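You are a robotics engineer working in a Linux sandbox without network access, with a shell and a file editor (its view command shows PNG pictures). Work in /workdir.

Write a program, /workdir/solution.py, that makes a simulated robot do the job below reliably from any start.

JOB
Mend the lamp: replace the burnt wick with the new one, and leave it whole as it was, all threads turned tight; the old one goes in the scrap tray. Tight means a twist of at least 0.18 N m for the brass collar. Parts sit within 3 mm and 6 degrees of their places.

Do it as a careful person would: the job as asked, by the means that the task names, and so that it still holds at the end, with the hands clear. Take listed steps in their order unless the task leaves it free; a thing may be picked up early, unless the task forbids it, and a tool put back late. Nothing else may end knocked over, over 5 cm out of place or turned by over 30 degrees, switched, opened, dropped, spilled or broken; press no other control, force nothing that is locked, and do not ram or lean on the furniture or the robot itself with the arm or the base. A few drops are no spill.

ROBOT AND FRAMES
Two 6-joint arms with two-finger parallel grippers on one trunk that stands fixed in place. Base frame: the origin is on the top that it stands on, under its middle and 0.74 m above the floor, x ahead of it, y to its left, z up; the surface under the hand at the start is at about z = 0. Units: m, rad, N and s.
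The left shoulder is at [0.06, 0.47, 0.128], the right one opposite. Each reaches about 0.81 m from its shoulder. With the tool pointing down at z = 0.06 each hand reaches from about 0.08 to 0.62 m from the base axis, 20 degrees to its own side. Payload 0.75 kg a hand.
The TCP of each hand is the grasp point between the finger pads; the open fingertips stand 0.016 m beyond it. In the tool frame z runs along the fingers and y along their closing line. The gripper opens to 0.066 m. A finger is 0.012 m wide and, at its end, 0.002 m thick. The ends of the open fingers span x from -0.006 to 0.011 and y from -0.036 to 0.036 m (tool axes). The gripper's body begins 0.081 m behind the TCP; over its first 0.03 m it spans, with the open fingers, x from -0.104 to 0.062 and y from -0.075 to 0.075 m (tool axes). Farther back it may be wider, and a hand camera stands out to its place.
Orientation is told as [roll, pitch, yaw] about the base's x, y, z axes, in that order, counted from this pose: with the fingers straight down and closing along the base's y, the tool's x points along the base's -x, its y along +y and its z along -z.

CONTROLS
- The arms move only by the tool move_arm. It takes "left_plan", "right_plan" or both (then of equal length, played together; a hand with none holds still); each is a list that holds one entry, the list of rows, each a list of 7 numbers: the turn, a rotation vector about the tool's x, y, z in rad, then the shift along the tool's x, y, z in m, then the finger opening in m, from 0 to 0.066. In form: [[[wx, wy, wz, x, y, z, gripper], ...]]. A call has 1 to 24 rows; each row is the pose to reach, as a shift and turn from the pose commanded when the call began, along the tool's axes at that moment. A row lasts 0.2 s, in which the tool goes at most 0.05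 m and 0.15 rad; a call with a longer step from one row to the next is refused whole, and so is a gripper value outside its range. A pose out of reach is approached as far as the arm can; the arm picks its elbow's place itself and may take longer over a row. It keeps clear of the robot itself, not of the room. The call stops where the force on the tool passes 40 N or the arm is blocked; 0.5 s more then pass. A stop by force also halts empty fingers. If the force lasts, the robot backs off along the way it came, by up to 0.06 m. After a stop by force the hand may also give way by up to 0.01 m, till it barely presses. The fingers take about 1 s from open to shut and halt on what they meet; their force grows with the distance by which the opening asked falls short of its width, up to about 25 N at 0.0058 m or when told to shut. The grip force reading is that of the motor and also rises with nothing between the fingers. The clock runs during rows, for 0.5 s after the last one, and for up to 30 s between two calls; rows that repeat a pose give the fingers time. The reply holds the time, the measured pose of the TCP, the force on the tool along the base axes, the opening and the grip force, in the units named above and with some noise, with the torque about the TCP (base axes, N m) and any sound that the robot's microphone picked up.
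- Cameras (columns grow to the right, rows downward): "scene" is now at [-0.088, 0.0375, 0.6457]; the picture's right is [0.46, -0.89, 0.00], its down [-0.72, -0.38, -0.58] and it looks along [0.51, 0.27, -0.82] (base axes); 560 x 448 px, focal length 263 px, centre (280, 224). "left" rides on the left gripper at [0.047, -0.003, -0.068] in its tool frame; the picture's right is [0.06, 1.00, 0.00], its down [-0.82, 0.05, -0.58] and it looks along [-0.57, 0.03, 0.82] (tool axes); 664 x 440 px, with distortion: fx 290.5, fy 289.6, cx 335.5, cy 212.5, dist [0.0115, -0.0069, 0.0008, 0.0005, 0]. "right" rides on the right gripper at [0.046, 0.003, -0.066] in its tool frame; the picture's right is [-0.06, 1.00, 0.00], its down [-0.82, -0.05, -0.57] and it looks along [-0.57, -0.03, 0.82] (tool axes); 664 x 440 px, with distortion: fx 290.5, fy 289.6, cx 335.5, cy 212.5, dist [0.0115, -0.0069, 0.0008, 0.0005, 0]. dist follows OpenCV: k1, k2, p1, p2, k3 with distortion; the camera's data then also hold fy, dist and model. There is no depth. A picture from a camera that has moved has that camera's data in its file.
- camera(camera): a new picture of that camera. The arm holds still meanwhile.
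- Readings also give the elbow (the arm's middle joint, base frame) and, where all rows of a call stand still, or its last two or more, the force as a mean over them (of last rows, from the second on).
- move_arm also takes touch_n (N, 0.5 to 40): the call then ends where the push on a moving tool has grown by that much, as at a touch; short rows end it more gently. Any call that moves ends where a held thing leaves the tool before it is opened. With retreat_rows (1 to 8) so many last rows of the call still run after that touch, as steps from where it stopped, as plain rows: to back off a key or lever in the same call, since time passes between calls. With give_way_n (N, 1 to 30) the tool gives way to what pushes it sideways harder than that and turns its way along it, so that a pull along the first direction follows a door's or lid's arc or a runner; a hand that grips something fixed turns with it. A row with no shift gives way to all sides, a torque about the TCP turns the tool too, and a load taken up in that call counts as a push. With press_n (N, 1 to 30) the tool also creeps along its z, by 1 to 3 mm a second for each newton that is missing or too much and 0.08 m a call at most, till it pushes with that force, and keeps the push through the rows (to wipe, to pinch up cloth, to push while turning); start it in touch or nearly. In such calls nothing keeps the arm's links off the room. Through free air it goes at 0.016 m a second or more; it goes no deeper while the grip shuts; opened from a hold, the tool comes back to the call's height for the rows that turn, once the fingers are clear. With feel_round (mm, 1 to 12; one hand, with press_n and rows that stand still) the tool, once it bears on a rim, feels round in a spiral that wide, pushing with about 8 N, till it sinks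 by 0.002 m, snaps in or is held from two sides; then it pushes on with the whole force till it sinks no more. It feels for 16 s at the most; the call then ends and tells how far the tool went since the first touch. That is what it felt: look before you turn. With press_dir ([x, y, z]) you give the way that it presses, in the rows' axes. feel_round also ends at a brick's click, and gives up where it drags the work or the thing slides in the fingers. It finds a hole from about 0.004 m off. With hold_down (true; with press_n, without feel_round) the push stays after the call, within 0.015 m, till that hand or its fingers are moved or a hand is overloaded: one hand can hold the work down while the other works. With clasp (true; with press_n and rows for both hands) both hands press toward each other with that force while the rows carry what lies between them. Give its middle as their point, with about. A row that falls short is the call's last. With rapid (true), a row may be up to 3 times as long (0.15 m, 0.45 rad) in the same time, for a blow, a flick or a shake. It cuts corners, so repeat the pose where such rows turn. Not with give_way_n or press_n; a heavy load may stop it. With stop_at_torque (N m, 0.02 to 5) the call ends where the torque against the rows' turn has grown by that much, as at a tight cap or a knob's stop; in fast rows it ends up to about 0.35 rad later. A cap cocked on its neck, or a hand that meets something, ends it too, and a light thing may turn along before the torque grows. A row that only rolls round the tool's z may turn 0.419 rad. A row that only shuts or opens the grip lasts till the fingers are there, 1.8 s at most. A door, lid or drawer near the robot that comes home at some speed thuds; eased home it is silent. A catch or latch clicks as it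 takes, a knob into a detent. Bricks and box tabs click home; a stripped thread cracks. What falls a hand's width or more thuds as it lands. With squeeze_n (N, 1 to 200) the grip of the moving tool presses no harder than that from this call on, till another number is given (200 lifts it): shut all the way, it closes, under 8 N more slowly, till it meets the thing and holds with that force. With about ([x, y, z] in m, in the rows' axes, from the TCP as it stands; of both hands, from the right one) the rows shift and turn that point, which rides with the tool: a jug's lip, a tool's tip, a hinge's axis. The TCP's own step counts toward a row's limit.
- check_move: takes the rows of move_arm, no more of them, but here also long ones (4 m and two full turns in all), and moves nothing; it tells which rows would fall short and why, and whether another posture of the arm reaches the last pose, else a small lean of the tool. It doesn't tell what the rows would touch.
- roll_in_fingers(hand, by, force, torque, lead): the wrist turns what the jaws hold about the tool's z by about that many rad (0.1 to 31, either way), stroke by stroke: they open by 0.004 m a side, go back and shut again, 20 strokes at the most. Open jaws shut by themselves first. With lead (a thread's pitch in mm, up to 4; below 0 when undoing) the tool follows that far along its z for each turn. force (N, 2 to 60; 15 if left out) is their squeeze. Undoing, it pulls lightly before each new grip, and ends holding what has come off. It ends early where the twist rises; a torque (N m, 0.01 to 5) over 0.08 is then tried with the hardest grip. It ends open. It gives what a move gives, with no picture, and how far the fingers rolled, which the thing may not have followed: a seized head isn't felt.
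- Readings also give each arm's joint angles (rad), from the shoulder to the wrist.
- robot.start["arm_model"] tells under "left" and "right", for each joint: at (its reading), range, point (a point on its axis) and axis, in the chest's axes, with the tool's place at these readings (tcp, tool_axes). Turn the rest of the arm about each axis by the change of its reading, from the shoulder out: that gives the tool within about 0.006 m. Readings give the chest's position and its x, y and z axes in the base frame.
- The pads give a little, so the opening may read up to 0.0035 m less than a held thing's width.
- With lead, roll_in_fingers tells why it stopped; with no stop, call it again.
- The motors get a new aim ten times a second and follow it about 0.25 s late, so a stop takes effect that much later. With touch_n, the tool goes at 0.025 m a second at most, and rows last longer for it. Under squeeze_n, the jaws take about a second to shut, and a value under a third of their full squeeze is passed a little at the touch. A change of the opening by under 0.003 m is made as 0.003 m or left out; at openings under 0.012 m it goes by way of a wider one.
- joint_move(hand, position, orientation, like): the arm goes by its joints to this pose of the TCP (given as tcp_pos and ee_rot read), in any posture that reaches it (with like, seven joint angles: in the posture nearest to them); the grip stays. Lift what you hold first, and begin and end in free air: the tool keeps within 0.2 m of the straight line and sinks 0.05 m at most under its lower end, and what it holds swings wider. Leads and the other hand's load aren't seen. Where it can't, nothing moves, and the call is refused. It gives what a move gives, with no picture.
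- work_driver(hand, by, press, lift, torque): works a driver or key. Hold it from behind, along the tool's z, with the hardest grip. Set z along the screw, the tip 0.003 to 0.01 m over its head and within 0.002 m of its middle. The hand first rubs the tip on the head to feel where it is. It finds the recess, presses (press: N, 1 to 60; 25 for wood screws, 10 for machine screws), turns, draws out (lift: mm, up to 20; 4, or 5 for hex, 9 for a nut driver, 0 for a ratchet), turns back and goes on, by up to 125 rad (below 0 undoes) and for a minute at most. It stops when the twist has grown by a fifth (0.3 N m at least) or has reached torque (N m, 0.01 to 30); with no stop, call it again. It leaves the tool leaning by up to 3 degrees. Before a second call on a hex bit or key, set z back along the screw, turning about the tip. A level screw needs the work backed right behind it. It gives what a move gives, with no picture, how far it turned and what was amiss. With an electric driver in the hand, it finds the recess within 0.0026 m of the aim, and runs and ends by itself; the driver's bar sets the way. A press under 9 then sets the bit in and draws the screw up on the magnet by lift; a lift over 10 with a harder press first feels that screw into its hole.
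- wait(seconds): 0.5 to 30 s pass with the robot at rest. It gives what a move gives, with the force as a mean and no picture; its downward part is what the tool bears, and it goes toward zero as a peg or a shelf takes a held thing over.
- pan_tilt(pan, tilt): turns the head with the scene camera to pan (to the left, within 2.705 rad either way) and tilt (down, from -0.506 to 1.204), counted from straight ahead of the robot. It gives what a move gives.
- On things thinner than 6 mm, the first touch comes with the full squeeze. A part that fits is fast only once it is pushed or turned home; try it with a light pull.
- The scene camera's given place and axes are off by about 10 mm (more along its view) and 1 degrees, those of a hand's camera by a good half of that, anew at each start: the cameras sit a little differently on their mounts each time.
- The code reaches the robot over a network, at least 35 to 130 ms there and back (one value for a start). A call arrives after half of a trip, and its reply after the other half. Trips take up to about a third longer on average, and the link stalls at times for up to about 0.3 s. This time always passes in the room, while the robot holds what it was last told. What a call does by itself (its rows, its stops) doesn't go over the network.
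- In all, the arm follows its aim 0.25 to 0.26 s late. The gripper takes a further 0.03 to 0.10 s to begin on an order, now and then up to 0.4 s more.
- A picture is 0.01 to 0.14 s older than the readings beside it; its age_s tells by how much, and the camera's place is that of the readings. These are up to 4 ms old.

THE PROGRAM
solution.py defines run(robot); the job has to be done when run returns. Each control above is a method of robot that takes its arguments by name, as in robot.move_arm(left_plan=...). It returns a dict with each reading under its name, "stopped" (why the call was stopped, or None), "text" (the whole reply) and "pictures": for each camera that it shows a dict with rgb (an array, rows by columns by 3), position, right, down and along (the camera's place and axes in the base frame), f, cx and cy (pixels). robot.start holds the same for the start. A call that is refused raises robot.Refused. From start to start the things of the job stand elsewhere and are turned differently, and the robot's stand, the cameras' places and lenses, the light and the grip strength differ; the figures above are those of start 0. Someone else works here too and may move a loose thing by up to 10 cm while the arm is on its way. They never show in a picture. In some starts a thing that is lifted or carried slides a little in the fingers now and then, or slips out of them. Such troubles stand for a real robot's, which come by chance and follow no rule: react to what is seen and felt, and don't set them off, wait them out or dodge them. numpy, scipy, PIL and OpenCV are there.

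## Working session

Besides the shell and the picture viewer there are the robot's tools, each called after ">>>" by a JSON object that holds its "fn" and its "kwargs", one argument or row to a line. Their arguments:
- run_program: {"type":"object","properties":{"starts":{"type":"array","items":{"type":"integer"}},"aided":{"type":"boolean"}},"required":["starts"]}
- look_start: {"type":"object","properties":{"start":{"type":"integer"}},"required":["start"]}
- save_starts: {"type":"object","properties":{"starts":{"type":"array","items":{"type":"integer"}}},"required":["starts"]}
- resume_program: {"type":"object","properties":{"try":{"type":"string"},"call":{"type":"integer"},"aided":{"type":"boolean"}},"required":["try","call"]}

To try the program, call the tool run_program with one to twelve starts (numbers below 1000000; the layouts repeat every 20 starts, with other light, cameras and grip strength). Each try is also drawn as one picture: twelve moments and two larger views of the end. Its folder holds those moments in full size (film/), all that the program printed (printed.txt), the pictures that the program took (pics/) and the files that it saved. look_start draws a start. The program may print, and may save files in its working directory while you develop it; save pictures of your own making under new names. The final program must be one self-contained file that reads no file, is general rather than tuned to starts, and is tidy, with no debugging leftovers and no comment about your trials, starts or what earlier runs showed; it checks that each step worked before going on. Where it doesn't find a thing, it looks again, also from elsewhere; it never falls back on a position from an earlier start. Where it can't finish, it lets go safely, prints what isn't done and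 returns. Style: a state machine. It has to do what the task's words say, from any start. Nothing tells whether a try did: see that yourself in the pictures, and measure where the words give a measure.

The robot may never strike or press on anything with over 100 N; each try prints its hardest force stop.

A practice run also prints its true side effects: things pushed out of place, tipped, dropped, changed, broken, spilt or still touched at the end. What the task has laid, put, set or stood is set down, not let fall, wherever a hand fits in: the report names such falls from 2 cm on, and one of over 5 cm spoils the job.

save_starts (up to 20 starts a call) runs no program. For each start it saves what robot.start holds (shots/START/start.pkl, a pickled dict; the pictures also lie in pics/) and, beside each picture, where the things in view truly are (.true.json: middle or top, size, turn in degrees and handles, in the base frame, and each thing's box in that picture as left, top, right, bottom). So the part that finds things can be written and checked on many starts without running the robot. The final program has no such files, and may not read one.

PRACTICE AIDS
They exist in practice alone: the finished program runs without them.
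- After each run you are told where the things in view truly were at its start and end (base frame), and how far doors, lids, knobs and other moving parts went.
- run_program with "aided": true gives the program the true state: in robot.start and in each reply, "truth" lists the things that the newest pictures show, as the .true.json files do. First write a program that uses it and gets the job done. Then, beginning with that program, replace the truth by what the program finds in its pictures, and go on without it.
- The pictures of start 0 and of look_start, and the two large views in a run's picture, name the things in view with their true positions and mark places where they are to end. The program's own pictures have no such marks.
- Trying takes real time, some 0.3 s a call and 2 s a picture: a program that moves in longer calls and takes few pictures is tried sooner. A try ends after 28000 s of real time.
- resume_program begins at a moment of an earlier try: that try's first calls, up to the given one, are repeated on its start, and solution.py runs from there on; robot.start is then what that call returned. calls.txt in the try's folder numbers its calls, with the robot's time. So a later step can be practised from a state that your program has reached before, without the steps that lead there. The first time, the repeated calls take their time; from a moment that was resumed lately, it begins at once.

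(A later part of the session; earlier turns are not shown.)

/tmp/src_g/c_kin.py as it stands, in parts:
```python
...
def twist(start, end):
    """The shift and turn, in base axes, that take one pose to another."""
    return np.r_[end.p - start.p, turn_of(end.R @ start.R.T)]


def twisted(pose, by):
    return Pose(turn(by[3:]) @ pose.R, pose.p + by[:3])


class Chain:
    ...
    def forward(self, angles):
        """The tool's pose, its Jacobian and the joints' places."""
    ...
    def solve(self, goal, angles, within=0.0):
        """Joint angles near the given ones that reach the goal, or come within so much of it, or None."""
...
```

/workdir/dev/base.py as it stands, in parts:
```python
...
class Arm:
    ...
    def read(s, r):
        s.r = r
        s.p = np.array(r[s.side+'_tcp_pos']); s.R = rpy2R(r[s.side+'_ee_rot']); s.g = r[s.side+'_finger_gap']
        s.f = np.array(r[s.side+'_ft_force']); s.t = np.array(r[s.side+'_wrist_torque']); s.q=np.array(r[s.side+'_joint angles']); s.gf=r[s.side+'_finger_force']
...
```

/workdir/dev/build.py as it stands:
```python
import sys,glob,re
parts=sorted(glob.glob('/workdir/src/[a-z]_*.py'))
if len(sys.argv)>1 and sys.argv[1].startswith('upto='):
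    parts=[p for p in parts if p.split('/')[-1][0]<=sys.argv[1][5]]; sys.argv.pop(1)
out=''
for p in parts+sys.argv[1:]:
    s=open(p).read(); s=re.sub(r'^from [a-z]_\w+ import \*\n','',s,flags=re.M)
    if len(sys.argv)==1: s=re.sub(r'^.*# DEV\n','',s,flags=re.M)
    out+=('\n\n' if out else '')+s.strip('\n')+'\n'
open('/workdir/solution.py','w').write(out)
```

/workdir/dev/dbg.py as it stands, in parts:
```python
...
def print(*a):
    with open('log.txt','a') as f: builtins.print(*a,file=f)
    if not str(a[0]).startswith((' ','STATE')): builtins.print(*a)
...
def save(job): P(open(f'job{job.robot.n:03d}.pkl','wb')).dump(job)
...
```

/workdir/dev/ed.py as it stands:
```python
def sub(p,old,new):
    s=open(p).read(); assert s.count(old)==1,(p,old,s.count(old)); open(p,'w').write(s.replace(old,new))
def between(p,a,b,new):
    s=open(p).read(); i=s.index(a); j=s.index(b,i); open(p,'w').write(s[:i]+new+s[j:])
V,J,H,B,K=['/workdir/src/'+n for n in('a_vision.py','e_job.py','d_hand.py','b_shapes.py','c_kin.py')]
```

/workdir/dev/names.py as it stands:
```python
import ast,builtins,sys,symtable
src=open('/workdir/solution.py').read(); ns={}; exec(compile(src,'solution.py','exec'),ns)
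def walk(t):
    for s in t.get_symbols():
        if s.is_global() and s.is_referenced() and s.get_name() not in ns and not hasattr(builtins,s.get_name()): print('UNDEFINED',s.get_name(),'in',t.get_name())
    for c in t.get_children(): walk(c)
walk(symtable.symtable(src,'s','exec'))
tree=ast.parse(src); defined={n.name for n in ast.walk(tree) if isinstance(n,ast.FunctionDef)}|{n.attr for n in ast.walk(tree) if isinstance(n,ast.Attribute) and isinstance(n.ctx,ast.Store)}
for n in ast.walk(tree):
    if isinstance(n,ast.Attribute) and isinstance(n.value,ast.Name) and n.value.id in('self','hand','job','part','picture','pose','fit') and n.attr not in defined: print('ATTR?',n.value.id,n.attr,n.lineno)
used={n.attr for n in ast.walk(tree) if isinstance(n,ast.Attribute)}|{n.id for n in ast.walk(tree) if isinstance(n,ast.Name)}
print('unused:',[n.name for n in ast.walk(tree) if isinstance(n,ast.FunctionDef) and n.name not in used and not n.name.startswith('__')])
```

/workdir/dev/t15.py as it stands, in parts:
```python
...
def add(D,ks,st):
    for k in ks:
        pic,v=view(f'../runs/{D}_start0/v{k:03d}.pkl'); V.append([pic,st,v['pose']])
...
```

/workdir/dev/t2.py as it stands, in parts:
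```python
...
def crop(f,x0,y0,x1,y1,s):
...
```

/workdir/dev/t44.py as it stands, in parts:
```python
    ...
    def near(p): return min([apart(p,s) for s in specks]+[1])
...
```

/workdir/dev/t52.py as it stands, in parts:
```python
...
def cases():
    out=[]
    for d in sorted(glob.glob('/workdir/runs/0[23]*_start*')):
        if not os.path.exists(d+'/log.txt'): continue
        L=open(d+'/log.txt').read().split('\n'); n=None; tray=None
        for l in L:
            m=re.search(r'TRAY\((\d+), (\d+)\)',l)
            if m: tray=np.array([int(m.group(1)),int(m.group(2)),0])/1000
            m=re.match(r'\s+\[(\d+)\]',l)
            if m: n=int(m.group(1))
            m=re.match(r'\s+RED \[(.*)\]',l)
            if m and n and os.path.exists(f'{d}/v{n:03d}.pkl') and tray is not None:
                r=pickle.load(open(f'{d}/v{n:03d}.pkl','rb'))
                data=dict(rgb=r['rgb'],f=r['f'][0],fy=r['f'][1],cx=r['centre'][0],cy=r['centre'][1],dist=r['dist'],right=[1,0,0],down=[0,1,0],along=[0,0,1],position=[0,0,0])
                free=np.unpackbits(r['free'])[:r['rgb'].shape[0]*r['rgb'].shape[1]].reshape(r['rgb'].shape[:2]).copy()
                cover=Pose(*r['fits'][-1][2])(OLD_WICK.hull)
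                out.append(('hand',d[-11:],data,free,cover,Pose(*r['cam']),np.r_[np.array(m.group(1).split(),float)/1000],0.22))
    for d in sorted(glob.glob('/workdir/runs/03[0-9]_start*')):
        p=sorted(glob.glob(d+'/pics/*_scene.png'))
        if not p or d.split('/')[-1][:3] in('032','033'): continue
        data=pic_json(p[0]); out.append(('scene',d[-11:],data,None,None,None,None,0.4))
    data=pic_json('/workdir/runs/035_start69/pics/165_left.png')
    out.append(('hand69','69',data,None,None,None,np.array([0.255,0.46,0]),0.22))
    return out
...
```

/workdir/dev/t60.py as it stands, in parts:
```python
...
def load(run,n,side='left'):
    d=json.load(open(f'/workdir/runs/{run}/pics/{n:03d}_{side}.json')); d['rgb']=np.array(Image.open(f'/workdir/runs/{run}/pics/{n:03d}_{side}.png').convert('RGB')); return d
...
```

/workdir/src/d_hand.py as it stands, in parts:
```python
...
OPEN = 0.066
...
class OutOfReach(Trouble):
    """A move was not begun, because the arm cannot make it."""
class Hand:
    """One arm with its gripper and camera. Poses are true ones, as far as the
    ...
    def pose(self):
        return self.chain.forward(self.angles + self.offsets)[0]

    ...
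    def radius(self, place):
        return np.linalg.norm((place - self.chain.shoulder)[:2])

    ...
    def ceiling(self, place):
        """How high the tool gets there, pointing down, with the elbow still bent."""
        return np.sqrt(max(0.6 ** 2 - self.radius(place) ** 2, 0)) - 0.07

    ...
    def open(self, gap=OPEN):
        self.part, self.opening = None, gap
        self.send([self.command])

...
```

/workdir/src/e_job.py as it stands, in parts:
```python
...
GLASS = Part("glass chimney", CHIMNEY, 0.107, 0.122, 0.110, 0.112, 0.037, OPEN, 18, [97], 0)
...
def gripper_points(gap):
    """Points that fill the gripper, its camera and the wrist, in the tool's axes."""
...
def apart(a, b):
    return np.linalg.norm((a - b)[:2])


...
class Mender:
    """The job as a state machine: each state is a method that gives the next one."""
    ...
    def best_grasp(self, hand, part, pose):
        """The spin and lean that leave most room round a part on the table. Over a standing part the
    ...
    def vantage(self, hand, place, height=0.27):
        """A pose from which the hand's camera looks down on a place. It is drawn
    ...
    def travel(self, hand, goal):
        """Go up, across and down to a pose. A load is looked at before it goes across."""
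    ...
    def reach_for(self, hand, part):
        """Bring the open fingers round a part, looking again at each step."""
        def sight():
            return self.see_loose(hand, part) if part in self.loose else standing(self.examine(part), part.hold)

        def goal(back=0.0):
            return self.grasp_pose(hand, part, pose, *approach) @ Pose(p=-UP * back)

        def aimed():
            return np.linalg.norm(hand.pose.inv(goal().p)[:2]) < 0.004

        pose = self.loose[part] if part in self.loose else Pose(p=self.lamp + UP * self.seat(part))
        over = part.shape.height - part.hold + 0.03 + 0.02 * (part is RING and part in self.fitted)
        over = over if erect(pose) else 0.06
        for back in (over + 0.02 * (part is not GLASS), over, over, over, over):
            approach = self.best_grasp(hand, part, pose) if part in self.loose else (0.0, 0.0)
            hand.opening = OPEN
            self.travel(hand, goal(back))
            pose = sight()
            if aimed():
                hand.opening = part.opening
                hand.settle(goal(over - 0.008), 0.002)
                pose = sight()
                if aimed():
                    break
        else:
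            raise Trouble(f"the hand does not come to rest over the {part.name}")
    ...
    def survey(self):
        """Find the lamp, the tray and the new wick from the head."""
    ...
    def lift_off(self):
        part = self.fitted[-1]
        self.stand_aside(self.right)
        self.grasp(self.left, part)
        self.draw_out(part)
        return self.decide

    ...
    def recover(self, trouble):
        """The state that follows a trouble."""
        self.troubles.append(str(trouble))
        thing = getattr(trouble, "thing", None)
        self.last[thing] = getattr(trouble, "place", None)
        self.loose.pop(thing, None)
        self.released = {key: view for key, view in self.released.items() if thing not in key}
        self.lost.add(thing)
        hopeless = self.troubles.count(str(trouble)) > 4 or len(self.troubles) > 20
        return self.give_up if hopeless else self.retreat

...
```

```bash
cd /workdir/dev; cat > /tmp/e5.py <<'EOF'
from ed import *
sub(J, '''        """Bring the open fingers round a part, looking again at each step."""
''', '''        """Bring the open fingers round a part, looking again at each step. What
        seems too far to reach over is first looked at from nearer the shoulder."""
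''')
sub(J, '''        for back in (over + 0.02 * (part is not GLASS), over, over, over, over):
            approach = self.best_grasp(hand, part, pose) if part in self.loose else (0.0, 0.0)
            hand.opening = OPEN
            self.travel(hand, goal(back))
''', '''        for attempt in range(6):
            approach = self.best_grasp(hand, part, pose) if part in self.loose else (0.0, 0.0)
            hand.opening = OPEN
            above = goal(over + 0.02 * (not attempt and part is not GLASS))
            stretched = attempt < 2 and above.p[2] > hand.ceiling(above.p)
            self.travel(hand, self.vantage(hand, pose.p) if stretched else above)
''')
sub(J, '''        self.lost.add(thing)
''', '''        self.lost.add(thing)
        self.regrip |= isinstance(trouble, OutOfReach)
''')
EOF
PYTHONPATH=. python3 /tmp/e5.py; ls ../shots | wc -l; cat > t65.py <<'EOF'
import os; os.environ['OMP_NUM_THREADS']='1'; os.environ['OPENBLAS_NUM_THREADS']='1'
from fb import *
import json
from multiprocessing import Pool
cv2.setNumThreads(1)
LOG=lambda *a:None
class Done(Exception): pass
class Again(Exception): pass
def one(d):
    try: start=pickle.load(open(d+'/start.pkl','rb'))
    except Exception: return None
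    T=json.load(open(d+'/pics/000_scene.true.json')); T=T if isinstance(T,list) else T.get('things',T)
    true=[t for t in T if t['name'] in('oil lamp base','glass chimney','brass collar')]
    if not true: return None
    lamp=np.array([*(true[0].get('centre') or true[0].get('middle'))[:2],0])
    class R:
        Refused=KeyError
        def camera(s,camera): return start
        def pan_tilt(s,**k): raise Again
    R.start=start; job=Mender(R()); near=[1]
    def send(h,commands,**o):
        for c in commands:
            a=h.chain.solve(c,h.angles,0.05); h.angles=a; h.read=h.chain.forward(a)[0]
            P=h.read(gripper_points(OPEN)); near.append(np.maximum(np.hypot(*(P-lamp).T[:2])-0.029,P[:,2]-0.242).min())
        h.command=commands[-1]; return True
    def move(h,*goals,**o):
        here=h.pose; cs=[]; ang=h.angles
        for g in goals:
            w=twist(here,g); n=max(1,int(np.linalg.norm(w[:3])/0.01),int(np.linalg.norm(w[3:])/0.12))
            for k in range(1,n+1):
                p=twisted(here,w*k/n); ang=h.chain.solve(p,ang,0.012)
                if ang is None: raise OutOfReach('x')
                cs.append(p)
            here=g
        send(h,cs)
    def look(h): raise Done
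    Hand.send,Hand.move,Hand.look=send,move,look
    try: job.survey(); job.lift_off(); res='?'
    except Done: res='ok'
    except Again: return (d[15:],'again',0,0,0,0)
    except Trouble as e: res=type(e).__name__
    return d[15:],res,apart(job.lamp,lamp),job.left.radius(job.lamp),min(near),job.left.angles[2]
if __name__=='__main__':
    with Pool(2) as p: X=[x for x in p.map(one,sorted(glob.glob('/workdir/shots/*')),4) if x]
    from collections import Counter; print(Counter(x[1] for x in X)); print([x for x in X if x[1] not in('ok',)])
    A=np.array([x[2:] for x in X if x[1]=='ok']); print('head err',np.percentile(A[:,0],[50,90,99,100]),'r>0.493:',(A[:,1]>0.493).sum(),'r>0.503:',(A[:,1]>0.503).sum(),'clear',np.percentile(A[:,2],[0,5,50]),'elbow min',A[:,3].min())
EOF
time timeout 575 python3 t65.py
```

```text
103
Counter({'ok': 103})
[]
head err [0.01096349 0.02410633 0.03187283 0.0344277 ] r>0.493: 3 r>0.503: 1 clear [0.01499219 0.014998   0.01503208] elbow min 0.4423839406087325
real	1m3.525s
user	2m1.346s
sys	0m1.575s
```

```bash
cd /workdir; python3 dev/build.py; awk 'length>120' solution.py; grep -n "LOG\|STAT\b\|DEV\|RESUME\|pickle" solution.py; python3 dev/names.py; diff cand_052.py solution.py; cp solution.py cand_053.py; rm -rf src_old7; cp -r src src_old7
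```

```text
UNDEFINED self in top
UNDEFINED part in top
unused: []
1351c1351,1352
<         """Bring the open fingers round a part, looking again at each step."""
---
>         """Bring the open fingers round a part, looking again at each step. What
>         seems too far to reach over is first looked at from nearer the shoulder."""
1364c1365
<         for back in (over + 0.02 * (part is not GLASS), over, over, over, over):
---
>         for attempt in range(6):
1367c1368,1370
<             self.travel(hand, goal(back))
---
>             above = goal(over + 0.02 * (not attempt and part is not GLASS))
>             stretched = attempt < 2 and above.p[2] > hand.ceiling(above.p)
>             self.travel(hand, self.vantage(hand, pose.p) if stretched else above)
1732a1736
>         self.regrip |= isinstance(trouble, OutOfReach)
```

>>> {"fn": "run_program", "kwargs": {
  "starts": [126,135,136,137,138,139,140,141,142,143,144]
}}

```text
start 126: the program ran to its end; ended at 531 s after 408 calls; force stops 0; side effects: none; picture: runs/054_start126/film.png
truly, at the start (base frame, m): new wick middle [0.108, -0.109, 0.034], turned 54.0 degrees; flame cone middle [0.295, 0.05, 0.124], turned -90.0 degrees; glass chimney middle [0.295, 0.05, 0.174], turned -90.0 degrees; brass collar middle [0.295, 0.05, 0.105], turned -90.0 degrees; burnt wick middle [0.295, 0.05, 0.106], turned -90.0 degrees; lamp scrap top [0.255, 0.36, 0.004], turned -90.0 degrees; leaflet middle [0.492, 0.179, 0.133], turned -87.0 degrees; oil lamp base middle [0.295, 0.05, 0.05], turned -90.0 degrees; scrap tray middle [0.255, 0.36, 0.011], turned -90.0 degrees; wick holder middle [0.235, -0.25, 0.017], turned -90.0 degrees
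truly, at the end (base frame, m): flame cone middle [0.295, 0.05, 0.124], turned -90.0 degrees; glass chimney middle [0.295, 0.05, 0.174], turned -90.0 degrees; brass collar middle [0.295, 0.049, 0.105], turned -16.0 degrees; burnt wick middle [0.253, 0.362, 0.038], turned -55.0 degrees; lamp scrap top [0.255, 0.36, 0.004], turned -90.0 degrees; scrap tray middle [0.255, 0.36, 0.011], turned -90.0 degrees; wick holder middle [0.235, -0.25, 0.017], turned -90.0 degrees; leaflet middle [0.492, 0.179, 0.133], turned -87.0 degrees; oil lamp base middle [0.295, 0.049, 0.05], turned -86.0 degrees
The lamp is whole again with its new wick, and the burnt one is in the scrap tray.

start 135: the program ran to its end; ended at 520 s after 383 calls; force stops 0; side effects: none; picture: runs/054_start135/film.png
truly, at the start (base frame, m): new wick middle [0.151, -0.008, 0.034], turned -63.0 degrees; flame cone middle [0.295, 0.05, 0.124], turned -90.0 degrees; glass chimney middle [0.295, 0.05, 0.174], turned -90.0 degrees; brass collar middle [0.295, 0.05, 0.105], turned -90.0 degrees; lamp scrap top [0.255, 0.36, 0.004], turned -90.0 degrees; scrap tray middle [0.255, 0.36, 0.011], turned -90.0 degrees; leaflet middle [0.517, 0.181, 0.133], turned -100.0 degrees; oil lamp base middle [0.295, 0.05, 0.05], turned -90.0 degrees; wick holder middle [0.235, -0.25, 0.017], turned -90.0 degrees
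truly, at the end (base frame, m): flame cone middle [0.295, 0.05, 0.124], turned -82.0 degrees; glass chimney middle [0.295, 0.049, 0.174], turned -93.0 degrees; brass collar middle [0.295, 0.05, 0.105], turned -8.0 degrees; burnt wick middle [0.254, 0.361, 0.038], turned -51.0 degrees; lamp scrap top [0.255, 0.36, 0.004], turned -90.0 degrees; scrap tray middle [0.255, 0.36, 0.011], turned -90.0 degrees; leaflet middle [0.517, 0.181, 0.133], turned -100.0 degrees; wick holder middle [0.235, -0.25, 0.017], turned -90.0 degrees; oil lamp base middle [0.295, 0.05, 0.05], turned -90.0 degrees
The lamp is whole again with its new wick, and the burnt one is in the scrap tray.

start 136: the program ran to its end; ended at 489 s after 372 calls; force stops 0; side effects: none; picture: runs/054_start136/film.png
truly, at the start (base frame, m): new wick middle [0.189, -0.011, 0.034], turned 133.0 degrees; flame cone middle [0.295, 0.15, 0.124], turned -90.0 degrees; glass chimney middle [0.295, 0.15, 0.174], turned -90.0 degrees; brass collar middle [0.295, 0.15, 0.105], turned -90.0 degrees; burnt wick middle [0.295, 0.15, 0.106], turned -90.0 degrees; lamp scrap top [0.255, 0.46, 0.004], turned -90.0 degrees; oil lamp base middle [0.295, 0.15, 0.05], turned -90.0 degrees; scrap tray middle [0.255, 0.46, 0.011], turned -90.0 degrees; leaflet middle [0.526, 0.19, 0.133], turned -98.0 degrees; wick holder middle [0.235, -0.15, 0.017], turned -90.0 degrees
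truly, at the end (base frame, m): flame cone middle [0.294, 0.15, 0.124], turned -94.0 degrees; glass chimney middle [0.294, 0.15, 0.174], turned -94.0 degrees; brass collar middle [0.295, 0.15, 0.105], turned 14.0 degrees; burnt wick middle [0.254, 0.459, 0.038], turned -41.0 degrees; lamp scrap top [0.255, 0.46, 0.004], turned -90.0 degrees; scrap tray middle [0.255, 0.46, 0.011], turned -90.0 degrees; oil lamp base middle [0.295, 0.15, 0.05], turned -89.0 degrees; leaflet middle [0.526, 0.19, 0.133], turned -98.0 degrees; wick holder middle [0.235, -0.15, 0.017], turned -90.0 degrees
The lamp is whole again with its new wick, and the burnt one is in the scrap tray.

start 137: the program ran to its end; ended at 610 s after 426 calls; force stops 0; side effects: none; picture: runs/054_start137/film.png
truly, at the start (base frame, m): new wick middle [0.092, -0.024, 0.034], turned 27.0 degrees; flame cone middle [0.295, 0.15, 0.124], turned -90.0 degrees; glass chimney middle [0.295, 0.15, 0.174], turned -90.0 degrees; brass collar middle [0.295, 0.15, 0.105], turned -90.0 degrees; lamp scrap top [0.255, 0.46, 0.004], turned -90.0 degrees; scrap tray middle [0.255, 0.46, 0.011], turned -90.0 degrees; leaflet middle [0.563, 0.211, 0.133], turned -96.0 degrees; oil lamp base middle [0.295, 0.15, 0.05], turned -90.0 degrees; wick holder middle [0.235, -0.15, 0.017], turned -90.0 degrees
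truly, at the end (base frame, m): flame cone middle [0.296, 0.151, 0.124], turned -90.0 degrees; glass chimney middle [0.295, 0.152, 0.174], turned -90.0 degrees; brass collar middle [0.296, 0.15, 0.105], turned -3.0 degrees; burnt wick middle [0.262, 0.462, 0.038], turned -38.0 degrees; lamp scrap top [0.255, 0.46, 0.004], turned -90.0 degrees; scrap tray middle [0.255, 0.46, 0.011], turned -90.0 degrees; oil lamp base middle [0.296, 0.15, 0.05], turned -90.0 degrees; wick holder middle [0.235, -0.15, 0.017], turned -90.0 degrees; leaflet middle [0.563, 0.211, 0.133], turned -96.0 degrees
Trouble: the glass chimney is not seen in the lamp
The lamp is whole again with its new wick, and the burnt one is in the scrap tray.

start 138: the program ran to its end; ended at 533 s after 402 calls; force stops 0; side effects: none; picture: runs/054_start138/film.png
truly, at the start (base frame, m): new wick middle [0.183, -0.013, 0.034], turned 135.0 degrees; flame cone middle [0.295, 0.15, 0.124], turned -90.0 degrees; glass chimney middle [0.295, 0.15, 0.174], turned -90.0 degrees; brass collar middle [0.295, 0.15, 0.105], turned -90.0 degrees; burnt wick middle [0.295, 0.15, 0.106], turned -90.0 degrees; lamp scrap top [0.255, 0.46, 0.004], turned -90.0 degrees; scrap tray middle [0.255, 0.46, 0.011], turned -90.0 degrees; oil lamp base middle [0.295, 0.15, 0.05], turned -90.0 degrees; leaflet middle [0.538, 0.165, 0.133], turned -104.0 degrees; wick holder middle [0.235, -0.15, 0.017], turned -90.0 degrees
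truly, at the end (base frame, m): flame cone middle [0.295, 0.15, 0.124], turned -90.0 degrees; glass chimney middle [0.295, 0.15, 0.174], turned -90.0 degrees; brass collar middle [0.295, 0.149, 0.105], turned -9.0 degrees; burnt wick middle [0.261, 0.461, 0.038], turned -42.0 degrees; lamp scrap top [0.255, 0.46, 0.004], turned -90.0 degrees; scrap tray middle [0.255, 0.46, 0.011], turned -90.0 degrees; oil lamp base middle [0.295, 0.149, 0.05], turned -94.0 degrees; wick holder middle [0.235, -0.15, 0.017], turned -90.0 degrees; leaflet middle [0.538, 0.165, 0.133], turned -104.0 degrees
The lamp is whole again with its new wick, and the burnt one is in the scrap tray.

start 139: the program ran to its end; ended at 549 s after 400 calls; force stops 0; side effects: none; picture: runs/054_start139/film.png
truly, at the start (base frame, m): new wick middle [0.315, -0.063, 0.034], turned 20.0 degrees; flame cone middle [0.295, 0.05, 0.124], turned -90.0 degrees; glass chimney middle [0.295, 0.05, 0.174], turned -90.0 degrees; brass collar middle [0.295, 0.05, 0.105], turned -90.0 degrees; burnt wick middle [0.295, 0.05, 0.106], turned -90.0 degrees; lamp scrap top [0.255, 0.36, 0.004], turned -90.0 degrees; oil lamp base middle [0.295, 0.05, 0.05], turned -90.0 degrees; leaflet middle [0.518, 0.173, 0.133], turned -83.0 degrees; scrap tray middle [0.255, 0.36, 0.011], turned -90.0 degrees; wick holder middle [0.235, -0.25, 0.017], turned -90.0 degrees
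truly, at the end (base frame, m): new wick middle [0.295, 0.05, 0.106], turned 11.0 degrees; flame cone middle [0.295, 0.05, 0.124], turned -90.0 degrees; glass chimney middle [0.296, 0.051, 0.174], turned -90.0 degrees; brass collar middle [0.295, 0.05, 0.105], turned -11.0 degrees; burnt wick middle [0.251, 0.36, 0.038], turned -52.0 degrees; lamp scrap top [0.255, 0.36, 0.004], turned -90.0 degrees; scrap tray middle [0.255, 0.36, 0.011], turned -90.0 degrees; wick holder middle [0.235, -0.25, 0.017], turned -90.0 degrees; leaflet middle [0.518, 0.173, 0.133], turned -83.0 degrees; oil lamp base middle [0.295, 0.05, 0.05], turned -91.0 degrees
The lamp is whole again with its new wick, and the burnt one is in the scrap tray.

start 140: the program ran to its end; ended at 501 s after 377 calls; force stops 0; side effects: none; picture: runs/054_start140/film.png
truly, at the start (base frame, m): new wick middle [0.294, 0.007, 0.034], turned -172.0 degrees; flame cone middle [0.295, 0.15, 0.124], turned -90.0 degrees; glass chimney middle [0.295, 0.15, 0.174], turned -90.0 degrees; brass collar middle [0.295, 0.15, 0.105], turned -90.0 degrees; lamp scrap top [0.255, 0.46, 0.004], turned -90.0 degrees; scrap tray middle [0.255, 0.46, 0.011], turned -90.0 degrees; oil lamp base middle [0.295, 0.15, 0.05], turned -90.0 degrees; leaflet middle [0.513, 0.164, 0.133], turned -97.0 degrees; wick holder middle [0.235, -0.15, 0.017], turned -90.0 degrees
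truly, at the end (base frame, m): flame cone middle [0.295, 0.15, 0.124], turned -91.0 degrees; glass chimney middle [0.295, 0.15, 0.174], turned -91.0 degrees; brass collar middle [0.295, 0.151, 0.105], turned 10.0 degrees; burnt wick middle [0.254, 0.459, 0.038], turned -44.0 degrees; lamp scrap top [0.255, 0.46, 0.004], turned -90.0 degrees; scrap tray middle [0.255, 0.46, 0.011], turned -90.0 degrees; oil lamp base middle [0.295, 0.151, 0.05], turned -89.0 degrees; leaflet middle [0.513, 0.164, 0.133], turned -97.0 degrees; wick holder middle [0.235, -0.15, 0.017], turned -90.0 degrees
The lamp is whole again with its new wick, and the burnt one is in the scrap tray.

start 141: the program ran to its end; ended at 588 s after 455 calls; force stops 0; side effects: none; picture: runs/054_start141/film.png
truly, at the start (base frame, m): new wick middle [0.178, -0.118, 0.034], turned -92.0 degrees; flame cone middle [0.295, 0.05, 0.124], turned -90.0 degrees; glass chimney middle [0.295, 0.05, 0.174], turned -90.0 degrees; brass collar middle [0.295, 0.05, 0.105], turned -90.0 degrees; burnt wick middle [0.295, 0.05, 0.106], turned -90.0 degrees; lamp scrap top [0.255, 0.36, 0.004], turned -90.0 degrees; oil lamp base middle [0.295, 0.05, 0.05], turned -90.0 degrees; scrap tray middle [0.255, 0.36, 0.011], turned -90.0 degrees; leaflet middle [0.56, 0.157, 0.133], turned -104.0 degrees; wick holder middle [0.235, -0.25, 0.017], turned -90.0 degrees
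truly, at the end (base frame, m): new wick middle [0.295, 0.05, 0.106], turned -74.0 degrees; flame cone middle [0.295, 0.051, 0.124], turned -89.0 degrees; glass chimney middle [0.295, 0.05, 0.174], turned -90.0 degrees; brass collar middle [0.296, 0.05, 0.105], turned -11.0 degrees; burnt wick middle [0.254, 0.36, 0.038], turned -59.0 degrees; lamp scrap top [0.255, 0.36, 0.004], turned -90.0 degrees; scrap tray middle [0.255, 0.36, 0.011], turned -90.0 degrees; wick holder middle [0.235, -0.25, 0.017], turned -90.0 degrees; oil lamp base middle [0.296, 0.05, 0.05], turned -90.0 degrees; leaflet middle [0.56, 0.157, 0.133], turned -104.0 degrees
The lamp is whole again with its new wick, and the burnt one is in the scrap tray.

start 142: the program ran to its end; ended at 526 s after 385 calls; force stops 0; side effects: none; picture: runs/054_start142/film.png
truly, at the start (base frame, m): new wick middle [0.208, 0.009, 0.034], turned 133.0 degrees; flame cone middle [0.295, 0.15, 0.124], turned -90.0 degrees; glass chimney middle [0.295, 0.15, 0.174], turned -90.0 degrees; brass collar middle [0.295, 0.15, 0.105], turned -90.0 degrees; burnt wick middle [0.295, 0.15, 0.106], turned -90.0 degrees; lamp scrap top [0.255, 0.46, 0.004], turned -90.0 degrees; scrap tray middle [0.255, 0.46, 0.011], turned -90.0 degrees; oil lamp base middle [0.295, 0.15, 0.05], turned -90.0 degrees; leaflet middle [0.559, 0.186, 0.133], turned -91.0 degrees
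truly, at the end (base frame, m): flame cone middle [0.295, 0.15, 0.124], turned -91.0 degrees; glass chimney middle [0.295, 0.149, 0.174], turned -90.0 degrees; brass collar middle [0.295, 0.15, 0.105], turned 7.0 degrees; burnt wick middle [0.257, 0.459, 0.038], turned -44.0 degrees; lamp scrap top [0.255, 0.46, 0.004], turned -90.0 degrees; scrap tray middle [0.255, 0.46, 0.011], turned -90.0 degrees; oil lamp base middle [0.295, 0.15, 0.05], turned -93.0 degrees
The lamp is whole again with its new wick, and the burnt one is in the scrap tray.

start 143: the program ran to its end; ended at 525 s after 406 calls; force stops 0; side effects: none; picture: runs/054_start143/film.png
truly, at the start (base frame, m): new wick middle [0.325, -0.057, 0.034], turned -55.0 degrees; flame cone middle [0.295, 0.15, 0.124], turned -90.0 degrees; glass chimney middle [0.295, 0.15, 0.174], turned -90.0 degrees; brass collar middle [0.295, 0.15, 0.105], turned -90.0 degrees; burnt wick middle [0.295, 0.15, 0.106], turned -90.0 degrees; lamp scrap top [0.255, 0.46, 0.004], turned -90.0 degrees; scrap tray middle [0.255, 0.46, 0.011], turned -90.0 degrees; oil lamp base middle [0.295, 0.15, 0.05], turned -90.0 degrees; leaflet middle [0.504, 0.262, 0.133], turned -94.0 degrees; wick holder middle [0.235, -0.15, 0.017], turned -90.0 degrees
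truly, at the end (base frame, m): flame cone middle [0.294, 0.15, 0.124], turned -92.0 degrees; glass chimney middle [0.295, 0.151, 0.174], turned -93.0 degrees; brass collar middle [0.295, 0.151, 0.105], turned 0.0 degrees; burnt wick middle [0.253, 0.459, 0.038], turned -40.0 degrees; lamp scrap top [0.255, 0.46, 0.004], turned -90.0 degrees; scrap tray middle [0.255, 0.46, 0.011], turned -90.0 degrees; leaflet middle [0.504, 0.262, 0.133], turned -94.0 degrees; oil lamp base middle [0.295, 0.151, 0.05], turned -91.0 degrees; wick holder middle [0.235, -0.15, 0.017], turned -90.0 degrees
The lamp is whole again with its new wick, and the burnt one is in the scrap tray.

start 144: the program ran to its end; ended at 616 s after 490 calls; force stops 0; side effects: none; picture: runs/054_start144/film.png
truly, at the start (base frame, m): new wick middle [0.049, -0.126, 0.034], turned 144.0 degrees; flame cone middle [0.295, 0.05, 0.124], turned -90.0 degrees; glass chimney middle [0.295, 0.05, 0.174], turned -90.0 degrees; brass collar middle [0.295, 0.05, 0.105], turned -90.0 degrees; burnt wick middle [0.295, 0.05, 0.106], turned -90.0 degrees; lamp scrap top [0.255, 0.36, 0.004], turned -90.0 degrees; scrap tray middle [0.255, 0.36, 0.011], turned -90.0 degrees; oil lamp base middle [0.295, 0.05, 0.05], turned -90.0 degrees; leaflet middle [0.583, 0.171, 0.133], turned -88.0 degrees; wick holder middle [0.235, -0.25, 0.017], turned -90.0 degrees
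truly, at the end (base frame, m): new wick middle [0.296, 0.05, 0.106], turned 104.0 degrees; flame cone middle [0.296, 0.052, 0.124], turned -90.0 degrees; glass chimney middle [0.297, 0.051, 0.174], turned -86.0 degrees; brass collar middle [0.296, 0.051, 0.105], turned 8.0 degrees; burnt wick middle [0.255, 0.364, 0.038], turned -45.0 degrees; lamp scrap top [0.255, 0.36, 0.004], turned -90.0 degrees; scrap tray middle [0.255, 0.36, 0.011], turned -90.0 degrees; wick holder middle [0.235, -0.25, 0.017], turned -90.0 degrees; oil lamp base middle [0.296, 0.051, 0.05], turned -95.0 degrees; leaflet middle [0.583, 0.171, 0.133], turned -88.0 degrees
The lamp is whole again with its new wick, and the burnt one is in the scrap tray.
```

```bash
cd /workdir; ls runs/054_start137/pics | grep png | tr '\n' ' ' | sed 's/_left.png//g' | cut -c1-900; echo; python3 - <<'EOF'
from PIL import Image
import glob
L=sorted(glob.glob('runs/054_start137/pics/*_left.png'))
pick=L[1:5]+L[-6:-2]
W=Image.new('RGB',(4*300,2*260))
for i,f in enumerate(pick):
    W.paste(Image.open(f).crop((150,0,520,320)).resize((300,260),Image.LANCZOS),((i%4)*300,(i//4)*260))
W.save('/tmp/m137.png'); print([f[-12:] for f in pick])
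EOF
head -14 runs/054_start137/calls.txt | tr '\n' ';'; echo; tail -22 runs/054_start137/calls.txt | tr '\n' ';'
```

```text
000 000_right.png 000_scene.png 001_scene.png 003 006 008 011 015 017 020 022 029 033 044 048 050 053 059 063 073 078 081 083 086 096 100 102 112 115 119 124 126 131 133 138 141 145 149 159 163 166 169 174 177 180 188 194_right.png 196_right.png 199_right.png 201_right.png 203_right.png 209_right.png 213_right.png 226_right.png 233 235 237 239 245 248 250 252 256 275 279 281 283 288 293 295 297 318 320 328 330 338 345 347 367 369 371 380 382 388 395 400 402 404 406 412 415 417 419 435 438 441 443 445 450 453 455 470 473 

['003_left.png', '006_left.png', '008_left.png', '011_left.png', '445_left.png', '450_left.png', '453_left.png', '455_left.png']
1 0.1 s camera;2 4.4 s move_arm;3 4.5 s camera;4 7.3 s move_arm;5 7.4 s camera;6 9.6 s move_arm;7 9.7 s camera;8 13.0 s move_arm;9 13.1 s camera;10 19.4 s move_arm;11 20.3 s move_arm;12 20.4 s camera;13 22.5 s move_arm;14 22.6 s camera;
405 586.4 s move_arm;406 587.2 s move_arm;407 587.4 s camera;408 590.1 s move_arm;409 590.2 s camera;410 592.9 s move_arm;411 593.7 s move_arm;412 594.6 s move_arm;413 595.4 s move_arm;414 596.2 s move_arm;415 597.1 s move_arm;416 597.9 s move_arm;417 598.8 s move_arm;418 599.6 s move_arm;419 600.4 s move_arm;420 601.3 s move_arm;421 602.5 s move_arm;422 604.5 s move_arm;423 604.6 s camera;424 609.4 s move_arm;425 610.3 s move_arm;426 610.4 s camera;
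```

View /tmp/m137.png

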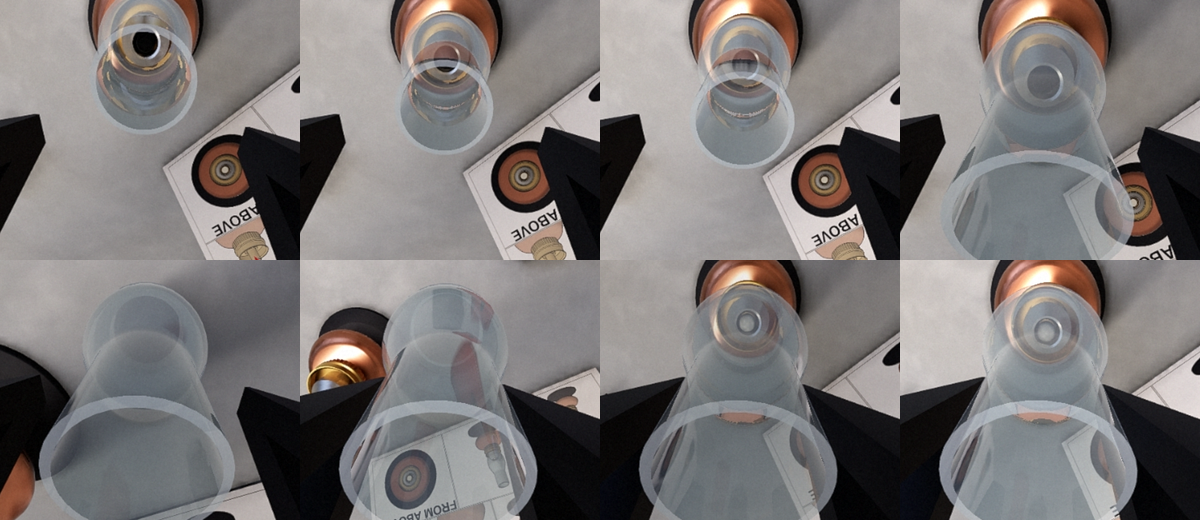

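>>> {"fn": "run_program", "kwargs": {
  "starts": [145,146,147,148,149,150,151,152,153,154]
}}

```text
start 145: the program ran to its end; ended at 519 s after 403 calls; force stops 0; side effects: none; picture: runs/055_start145/film.png
truly, at the start (base frame, m): new wick middle [0.14, -0.133, 0.034], turned -9.0 degrees; flame cone middle [0.295, 0.1, 0.124], turned -90.0 degrees; glass chimney middle [0.295, 0.1, 0.174], turned -90.0 degrees; brass collar middle [0.295, 0.1, 0.105], turned -90.0 degrees; lamp scrap top [0.255, 0.41, 0.004], turned -90.0 degrees; leaflet middle [0.517, 0.161, 0.133], turned -98.0 degrees; scrap tray middle [0.255, 0.41, 0.011], turned -90.0 degrees; oil lamp base middle [0.295, 0.1, 0.05], turned -90.0 degrees; wick holder middle [0.235, -0.2, 0.017], turned -90.0 degrees
truly, at the end (base frame, m): flame cone middle [0.295, 0.102, 0.124], turned -89.0 degrees; glass chimney middle [0.295, 0.102, 0.174], turned -89.0 degrees; brass collar middle [0.295, 0.101, 0.105], turned 7.0 degrees; burnt wick middle [0.252, 0.411, 0.038], turned -48.0 degrees; lamp scrap top [0.255, 0.41, 0.004], turned -90.0 degrees; scrap tray middle [0.255, 0.41, 0.011], turned -90.0 degrees; wick holder middle [0.235, -0.2, 0.017], turned -90.0 degrees; oil lamp base middle [0.295, 0.101, 0.05], turned -89.0 degrees; leaflet middle [0.517, 0.161, 0.133], turned -98.0 degrees
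The lamp is whole again with its new wick, and the burnt one is in the scrap tray.

start 146: the program ran to its end; ended at 497 s after 391 calls; force stops 0; side effects: none; picture: runs/055_start146/film.png
truly, at the start (base frame, m): new wick middle [0.108, -0.109, 0.034], turned 54.0 degrees; flame cone middle [0.295, 0.05, 0.124], turned -90.0 degrees; glass chimney middle [0.295, 0.05, 0.174], turned -90.0 degrees; brass collar middle [0.295, 0.05, 0.105], turned -90.0 degrees; burnt wick middle [0.295, 0.05, 0.106], turned -90.0 degrees; lamp scrap top [0.255, 0.36, 0.004], turned -90.0 degrees; leaflet middle [0.492, 0.179, 0.133], turned -87.0 degrees; scrap tray middle [0.255, 0.36, 0.011], turned -90.0 degrees; oil lamp base middle [0.295, 0.05, 0.05], turned -90.0 degrees; wick holder middle [0.235, -0.25, 0.017], turned -90.0 degrees
truly, at the end (base frame, m): flame cone middle [0.295, 0.051, 0.124], turned -90.0 degrees; glass chimney middle [0.294, 0.051, 0.174], turned -89.0 degrees; brass collar middle [0.295, 0.05, 0.105], turned -10.0 degrees; burnt wick middle [0.254, 0.363, 0.038], turned -58.0 degrees; lamp scrap top [0.255, 0.36, 0.004], turned -90.0 degrees; scrap tray middle [0.255, 0.36, 0.011], turned -90.0 degrees; wick holder middle [0.235, -0.25, 0.017], turned -90.0 degrees; leaflet middle [0.492, 0.179, 0.133], turned -87.0 degrees; oil lamp base middle [0.295, 0.05, 0.05], turned -90.0 degrees
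The lamp is whole again with its new wick, and the burnt one is in the scrap tray.

start 147: the program ran to its end; ended at 501 s after 391 calls; force stops 0; side effects: none; picture: runs/055_start147/film.png
truly, at the start (base frame, m): new wick middle [0.263, 0.016, 0.034], turned -14.0 degrees; flame cone middle [0.295, 0.15, 0.124], turned -90.0 degrees; glass chimney middle [0.295, 0.15, 0.174], turned -90.0 degrees; brass collar middle [0.295, 0.15, 0.105], turned -90.0 degrees; lamp scrap top [0.255, 0.46, 0.004], turned -90.0 degrees; scrap tray middle [0.255, 0.46, 0.011], turned -90.0 degrees; oil lamp base middle [0.295, 0.15, 0.05], turned -90.0 degrees; leaflet middle [0.598, 0.167, 0.133], turned -91.0 degrees; wick holder middle [0.235, -0.15, 0.017], turned -90.0 degrees
truly, at the end (base frame, m): flame cone middle [0.295, 0.151, 0.124], turned -89.0 degrees; glass chimney middle [0.295, 0.152, 0.174], turned -89.0 degrees; brass collar middle [0.296, 0.151, 0.105], turned 104.0 degrees; burnt wick middle [0.253, 0.46, 0.038], turned -38.0 degrees; lamp scrap top [0.255, 0.46, 0.004], turned -90.0 degrees; scrap tray middle [0.255, 0.46, 0.011], turned -90.0 degrees; oil lamp base middle [0.296, 0.151, 0.05], turned -88.0 degrees; wick holder middle [0.235, -0.15, 0.017], turned -90.0 degrees
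The lamp is whole again with its new wick, and the burnt one is in the scrap tray.

start 148: the program ran to its end; ended at 598 s after 468 calls; force stops 0; side effects: none; picture: runs/055_start148/film.png
truly, at the start (base frame, m): new wick middle [0.237, -0.131, 0.034], turned 116.0 degrees; flame cone middle [0.295, 0.05, 0.124], turned -90.0 degrees; glass chimney middle [0.295, 0.05, 0.174], turned -90.0 degrees; brass collar middle [0.295, 0.05, 0.105], turned -90.0 degrees; burnt wick middle [0.295, 0.05, 0.106], turned -90.0 degrees; lamp scrap top [0.255, 0.36, 0.004], turned -90.0 degrees; oil lamp base middle [0.295, 0.05, 0.05], turned -90.0 degrees; wick holder middle [0.235, -0.25, 0.017], turned -90.0 degrees; leaflet middle [0.554, 0.176, 0.133], turned -85.0 degrees; scrap tray middle [0.255, 0.36, 0.011], turned -90.0 degrees
truly, at the end (base frame, m): flame cone middle [0.296, 0.051, 0.124], turned -89.0 degrees; glass chimney middle [0.295, 0.051, 0.174], turned -92.0 degrees; brass collar middle [0.296, 0.051, 0.105], turned 7.0 degrees; burnt wick middle [0.255, 0.36, 0.038], turned -56.0 degrees; lamp scrap top [0.255, 0.36, 0.004], turned -90.0 degrees; scrap tray middle [0.255, 0.36, 0.011], turned -90.0 degrees; wick holder middle [0.235, -0.25, 0.017], turned -90.0 degrees; oil lamp base middle [0.296, 0.051, 0.05], turned -87.0 degrees; leaflet middle [0.554, 0.176, 0.133], turned -85.0 degrees
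The lamp is whole again with its new wick, and the burnt one is in the scrap tray.

start 149: the program ran to its end; ended at 577 s after 429 calls; force stops 0; side effects: none; picture: runs/055_start149/film.png
truly, at the start (base frame, m): new wick middle [0.338, -0.013, 0.034], turned 135.0 degrees; flame cone middle [0.295, 0.15, 0.124], turned -90.0 degrees; glass chimney middle [0.295, 0.15, 0.174], turned -90.0 degrees; brass collar middle [0.295, 0.15, 0.105], turned -90.0 degrees; lamp scrap top [0.255, 0.46, 0.004], turned -90.0 degrees; scrap tray middle [0.255, 0.46, 0.011], turned -90.0 degrees; leaflet middle [0.53, 0.154, 0.133], turned -94.0 degrees; oil lamp base middle [0.295, 0.15, 0.05], turned -90.0 degrees
truly, at the end (base frame, m): flame cone middle [0.295, 0.151, 0.124], turned -107.0 degrees; glass chimney middle [0.295, 0.151, 0.174], turned -96.0 degrees; brass collar middle [0.296, 0.15, 0.105], turned -7.0 degrees; burnt wick middle [0.257, 0.46, 0.038], turned -39.0 degrees; lamp scrap top [0.255, 0.46, 0.004], turned -90.0 degrees; scrap tray middle [0.255, 0.46, 0.011], turned -90.0 degrees; wick holder middle [0.235, -0.15, 0.017], turned -90.0 degrees; oil lamp base middle [0.296, 0.15, 0.05], turned -92.0 degrees
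The lamp is whole again with its new wick, and the burnt one is in the scrap tray.

start 150: the program ran to its end; ended at 515 s after 407 calls; force stops 0; side effects: none; picture: runs/055_start150/film.png
truly, at the start (base frame, m): new wick middle [0.263, -0.082, 0.034], turned -28.0 degrees; flame cone middle [0.295, 0.1, 0.124], turned -90.0 degrees; glass chimney middle [0.295, 0.1, 0.174], turned -90.0 degrees; brass collar middle [0.295, 0.1, 0.105], turned -90.0 degrees; burnt wick middle [0.295, 0.1, 0.106], turned -90.0 degrees; lamp scrap top [0.255, 0.41, 0.004], turned -90.0 degrees; scrap tray middle [0.255, 0.41, 0.011], turned -90.0 degrees; oil lamp base middle [0.295, 0.1, 0.05], turned -90.0 degrees; leaflet middle [0.583, 0.224, 0.133], turned -97.0 degrees; wick holder middle [0.235, -0.2, 0.017], turned -90.0 degrees
truly, at the end (base frame, m): flame cone middle [0.295, 0.099, 0.124], turned -90.0 degrees; glass chimney middle [0.296, 0.098, 0.174], turned -92.0 degrees; brass collar middle [0.295, 0.098, 0.105], turned 10.0 degrees; burnt wick middle [0.255, 0.41, 0.038], turned -47.0 degrees; lamp scrap top [0.255, 0.41, 0.004], turned -90.0 degrees; scrap tray middle [0.255, 0.41, 0.011], turned -90.0 degrees; wick holder middle [0.235, -0.2, 0.017], turned -90.0 degrees; oil lamp base middle [0.295, 0.098, 0.05], turned -88.0 degrees; leaflet middle [0.583, 0.224, 0.133], turned -97.0 degrees
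The lamp is whole again with its new wick, and the burnt one is in the scrap tray.

start 151: the program ran to its end; ended at 526 s after 407 calls; force stops 0; side effects: none; picture: runs/055_start151/film.png
truly, at the start (base frame, m): new wick middle [0.087, -0.101, 0.034], turned -23.0 degrees; flame cone middle [0.295, 0.15, 0.124], turned -90.0 degrees; glass chimney middle [0.295, 0.15, 0.174], turned -90.0 degrees; brass collar middle [0.295, 0.15, 0.105], turned -90.0 degrees; lamp scrap top [0.255, 0.46, 0.004], turned -90.0 degrees; scrap tray middle [0.255, 0.46, 0.011], turned -90.0 degrees; leaflet middle [0.507, 0.194, 0.133], turned -93.0 degrees; oil lamp base middle [0.295, 0.15, 0.05], turned -90.0 degrees; wick holder middle [0.235, -0.15, 0.017], turned -90.0 degrees
truly, at the end (base frame, m): flame cone middle [0.294, 0.15, 0.124], turned -97.0 degrees; glass chimney middle [0.294, 0.149, 0.174], turned -90.0 degrees; brass collar middle [0.295, 0.15, 0.105], turned 10.0 degrees; burnt wick middle [0.252, 0.46, 0.038], turned -46.0 degrees; lamp scrap top [0.255, 0.46, 0.004], turned -90.0 degrees; scrap tray middle [0.255, 0.46, 0.011], turned -90.0 degrees; oil lamp base middle [0.295, 0.15, 0.05], turned -88.0 degrees; wick holder middle [0.235, -0.15, 0.017], turned -90.0 degrees; leaflet middle [0.507, 0.194, 0.133], turned -93.0 degrees
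The lamp is whole again with its new wick, and the burnt one is in the scrap tray.

start 152: the program ran to its end; ended at 513 s after 387 calls; force stops 0; side effects: none; picture: runs/055_start152/film.png
truly, at the start (base frame, m): new wick middle [0.272, -0.01, 0.034], turned -175.0 degrees; flame cone middle [0.295, 0.15, 0.124], turned -90.0 degrees; glass chimney middle [0.295, 0.15, 0.174], turned -90.0 degrees; brass collar middle [0.295, 0.15, 0.105], turned -90.0 degrees; lamp scrap top [0.255, 0.46, 0.004], turned -90.0 degrees; scrap tray middle [0.255, 0.46, 0.011], turned -90.0 degrees; oil lamp base middle [0.295, 0.15, 0.05], turned -90.0 degrees; leaflet middle [0.553, 0.175, 0.133], turned -93.0 degrees; wick holder middle [0.235, -0.15, 0.017], turned -90.0 degrees
truly, at the end (base frame, m): flame cone middle [0.295, 0.152, 0.124], turned -90.0 degrees; glass chimney middle [0.295, 0.151, 0.174], turned -91.0 degrees; brass collar middle [0.295, 0.151, 0.105], turned -5.0 degrees; burnt wick middle [0.253, 0.46, 0.038], turned -40.0 degrees; lamp scrap top [0.255, 0.46, 0.004], turned -90.0 degrees; scrap tray middle [0.255, 0.46, 0.011], turned -90.0 degrees; oil lamp base middle [0.295, 0.151, 0.05], turned -90.0 degrees; wick holder middle [0.235, -0.15, 0.017], turned -90.0 degrees
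The lamp is whole again with its new wick, and the burnt one is in the scrap tray.

start 153: the program ran to its end; ended at 466 s after 364 calls; force stops 0; side effects: none; picture: runs/055_start153/film.png
truly, at the start (base frame, m): new wick middle [0.226, -0.041, 0.034], turned -169.0 degrees; flame cone middle [0.295, 0.15, 0.124], turned -90.0 degrees; glass chimney middle [0.295, 0.15, 0.174], turned -90.0 degrees; brass collar middle [0.295, 0.15, 0.105], turned -90.0 degrees; lamp scrap top [0.255, 0.46, 0.004], turned -90.0 degrees; scrap tray middle [0.255, 0.46, 0.011], turned -90.0 degrees; oil lamp base middle [0.295, 0.15, 0.05], turned -90.0 degrees; leaflet middle [0.555, 0.176, 0.133], turned -84.0 degrees; wick holder middle [0.235, -0.15, 0.017], turned -90.0 degrees
truly, at the end (base frame, m): flame cone middle [0.294, 0.15, 0.124], turned -92.0 degrees; glass chimney middle [0.295, 0.151, 0.174], turned -91.0 degrees; brass collar middle [0.295, 0.15, 0.105], turned -5.0 degrees; burnt wick middle [0.254, 0.459, 0.038], turned -42.0 degrees; lamp scrap top [0.255, 0.46, 0.004], turned -90.0 degrees; scrap tray middle [0.255, 0.46, 0.011], turned -90.0 degrees; oil lamp base middle [0.295, 0.15, 0.05], turned -94.0 degrees; wick holder middle [0.235, -0.15, 0.017], turned -90.0 degrees
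The lamp is whole again with its new wick, and the burnt one is in the scrap tray.

start 154: the program ran to its end; ended at 521 s after 394 calls; force stops 0; side effects: none; picture: runs/055_start154/film.png
truly, at the start (base frame, m): new wick middle [0.326, -0.093, 0.034], turned 10.0 degrees; flame cone middle [0.295, 0.15, 0.124], turned -90.0 degrees; glass chimney middle [0.295, 0.15, 0.174], turned -90.0 degrees; brass collar middle [0.295, 0.15, 0.105], turned -90.0 degrees; burnt wick middle [0.295, 0.15, 0.106], turned -90.0 degrees; lamp scrap top [0.255, 0.46, 0.004], turned -90.0 degrees; oil lamp base middle [0.295, 0.15, 0.05], turned -90.0 degrees; scrap tray middle [0.255, 0.46, 0.011], turned -90.0 degrees; leaflet middle [0.574, 0.152, 0.133], turned -82.0 degrees; wick holder middle [0.235, -0.15, 0.017], turned -90.0 degrees
truly, at the end (base frame, m): flame cone middle [0.296, 0.151, 0.124], turned -89.0 degrees; glass chimney middle [0.295, 0.151, 0.174], turned -90.0 degrees; brass collar middle [0.296, 0.15, 0.105], turned 7.0 degrees; burnt wick middle [0.253, 0.46, 0.038], turned -40.0 degrees; lamp scrap top [0.255, 0.46, 0.004], turned -90.0 degrees; scrap tray middle [0.255, 0.46, 0.011], turned -90.0 degrees; oil lamp base middle [0.296, 0.15, 0.05], turned -89.0 degrees; wick holder middle [0.235, -0.15, 0.017], turned -90.0 degrees
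The lamp is whole again with its new wick, and the burnt one is in the scrap tray.
```

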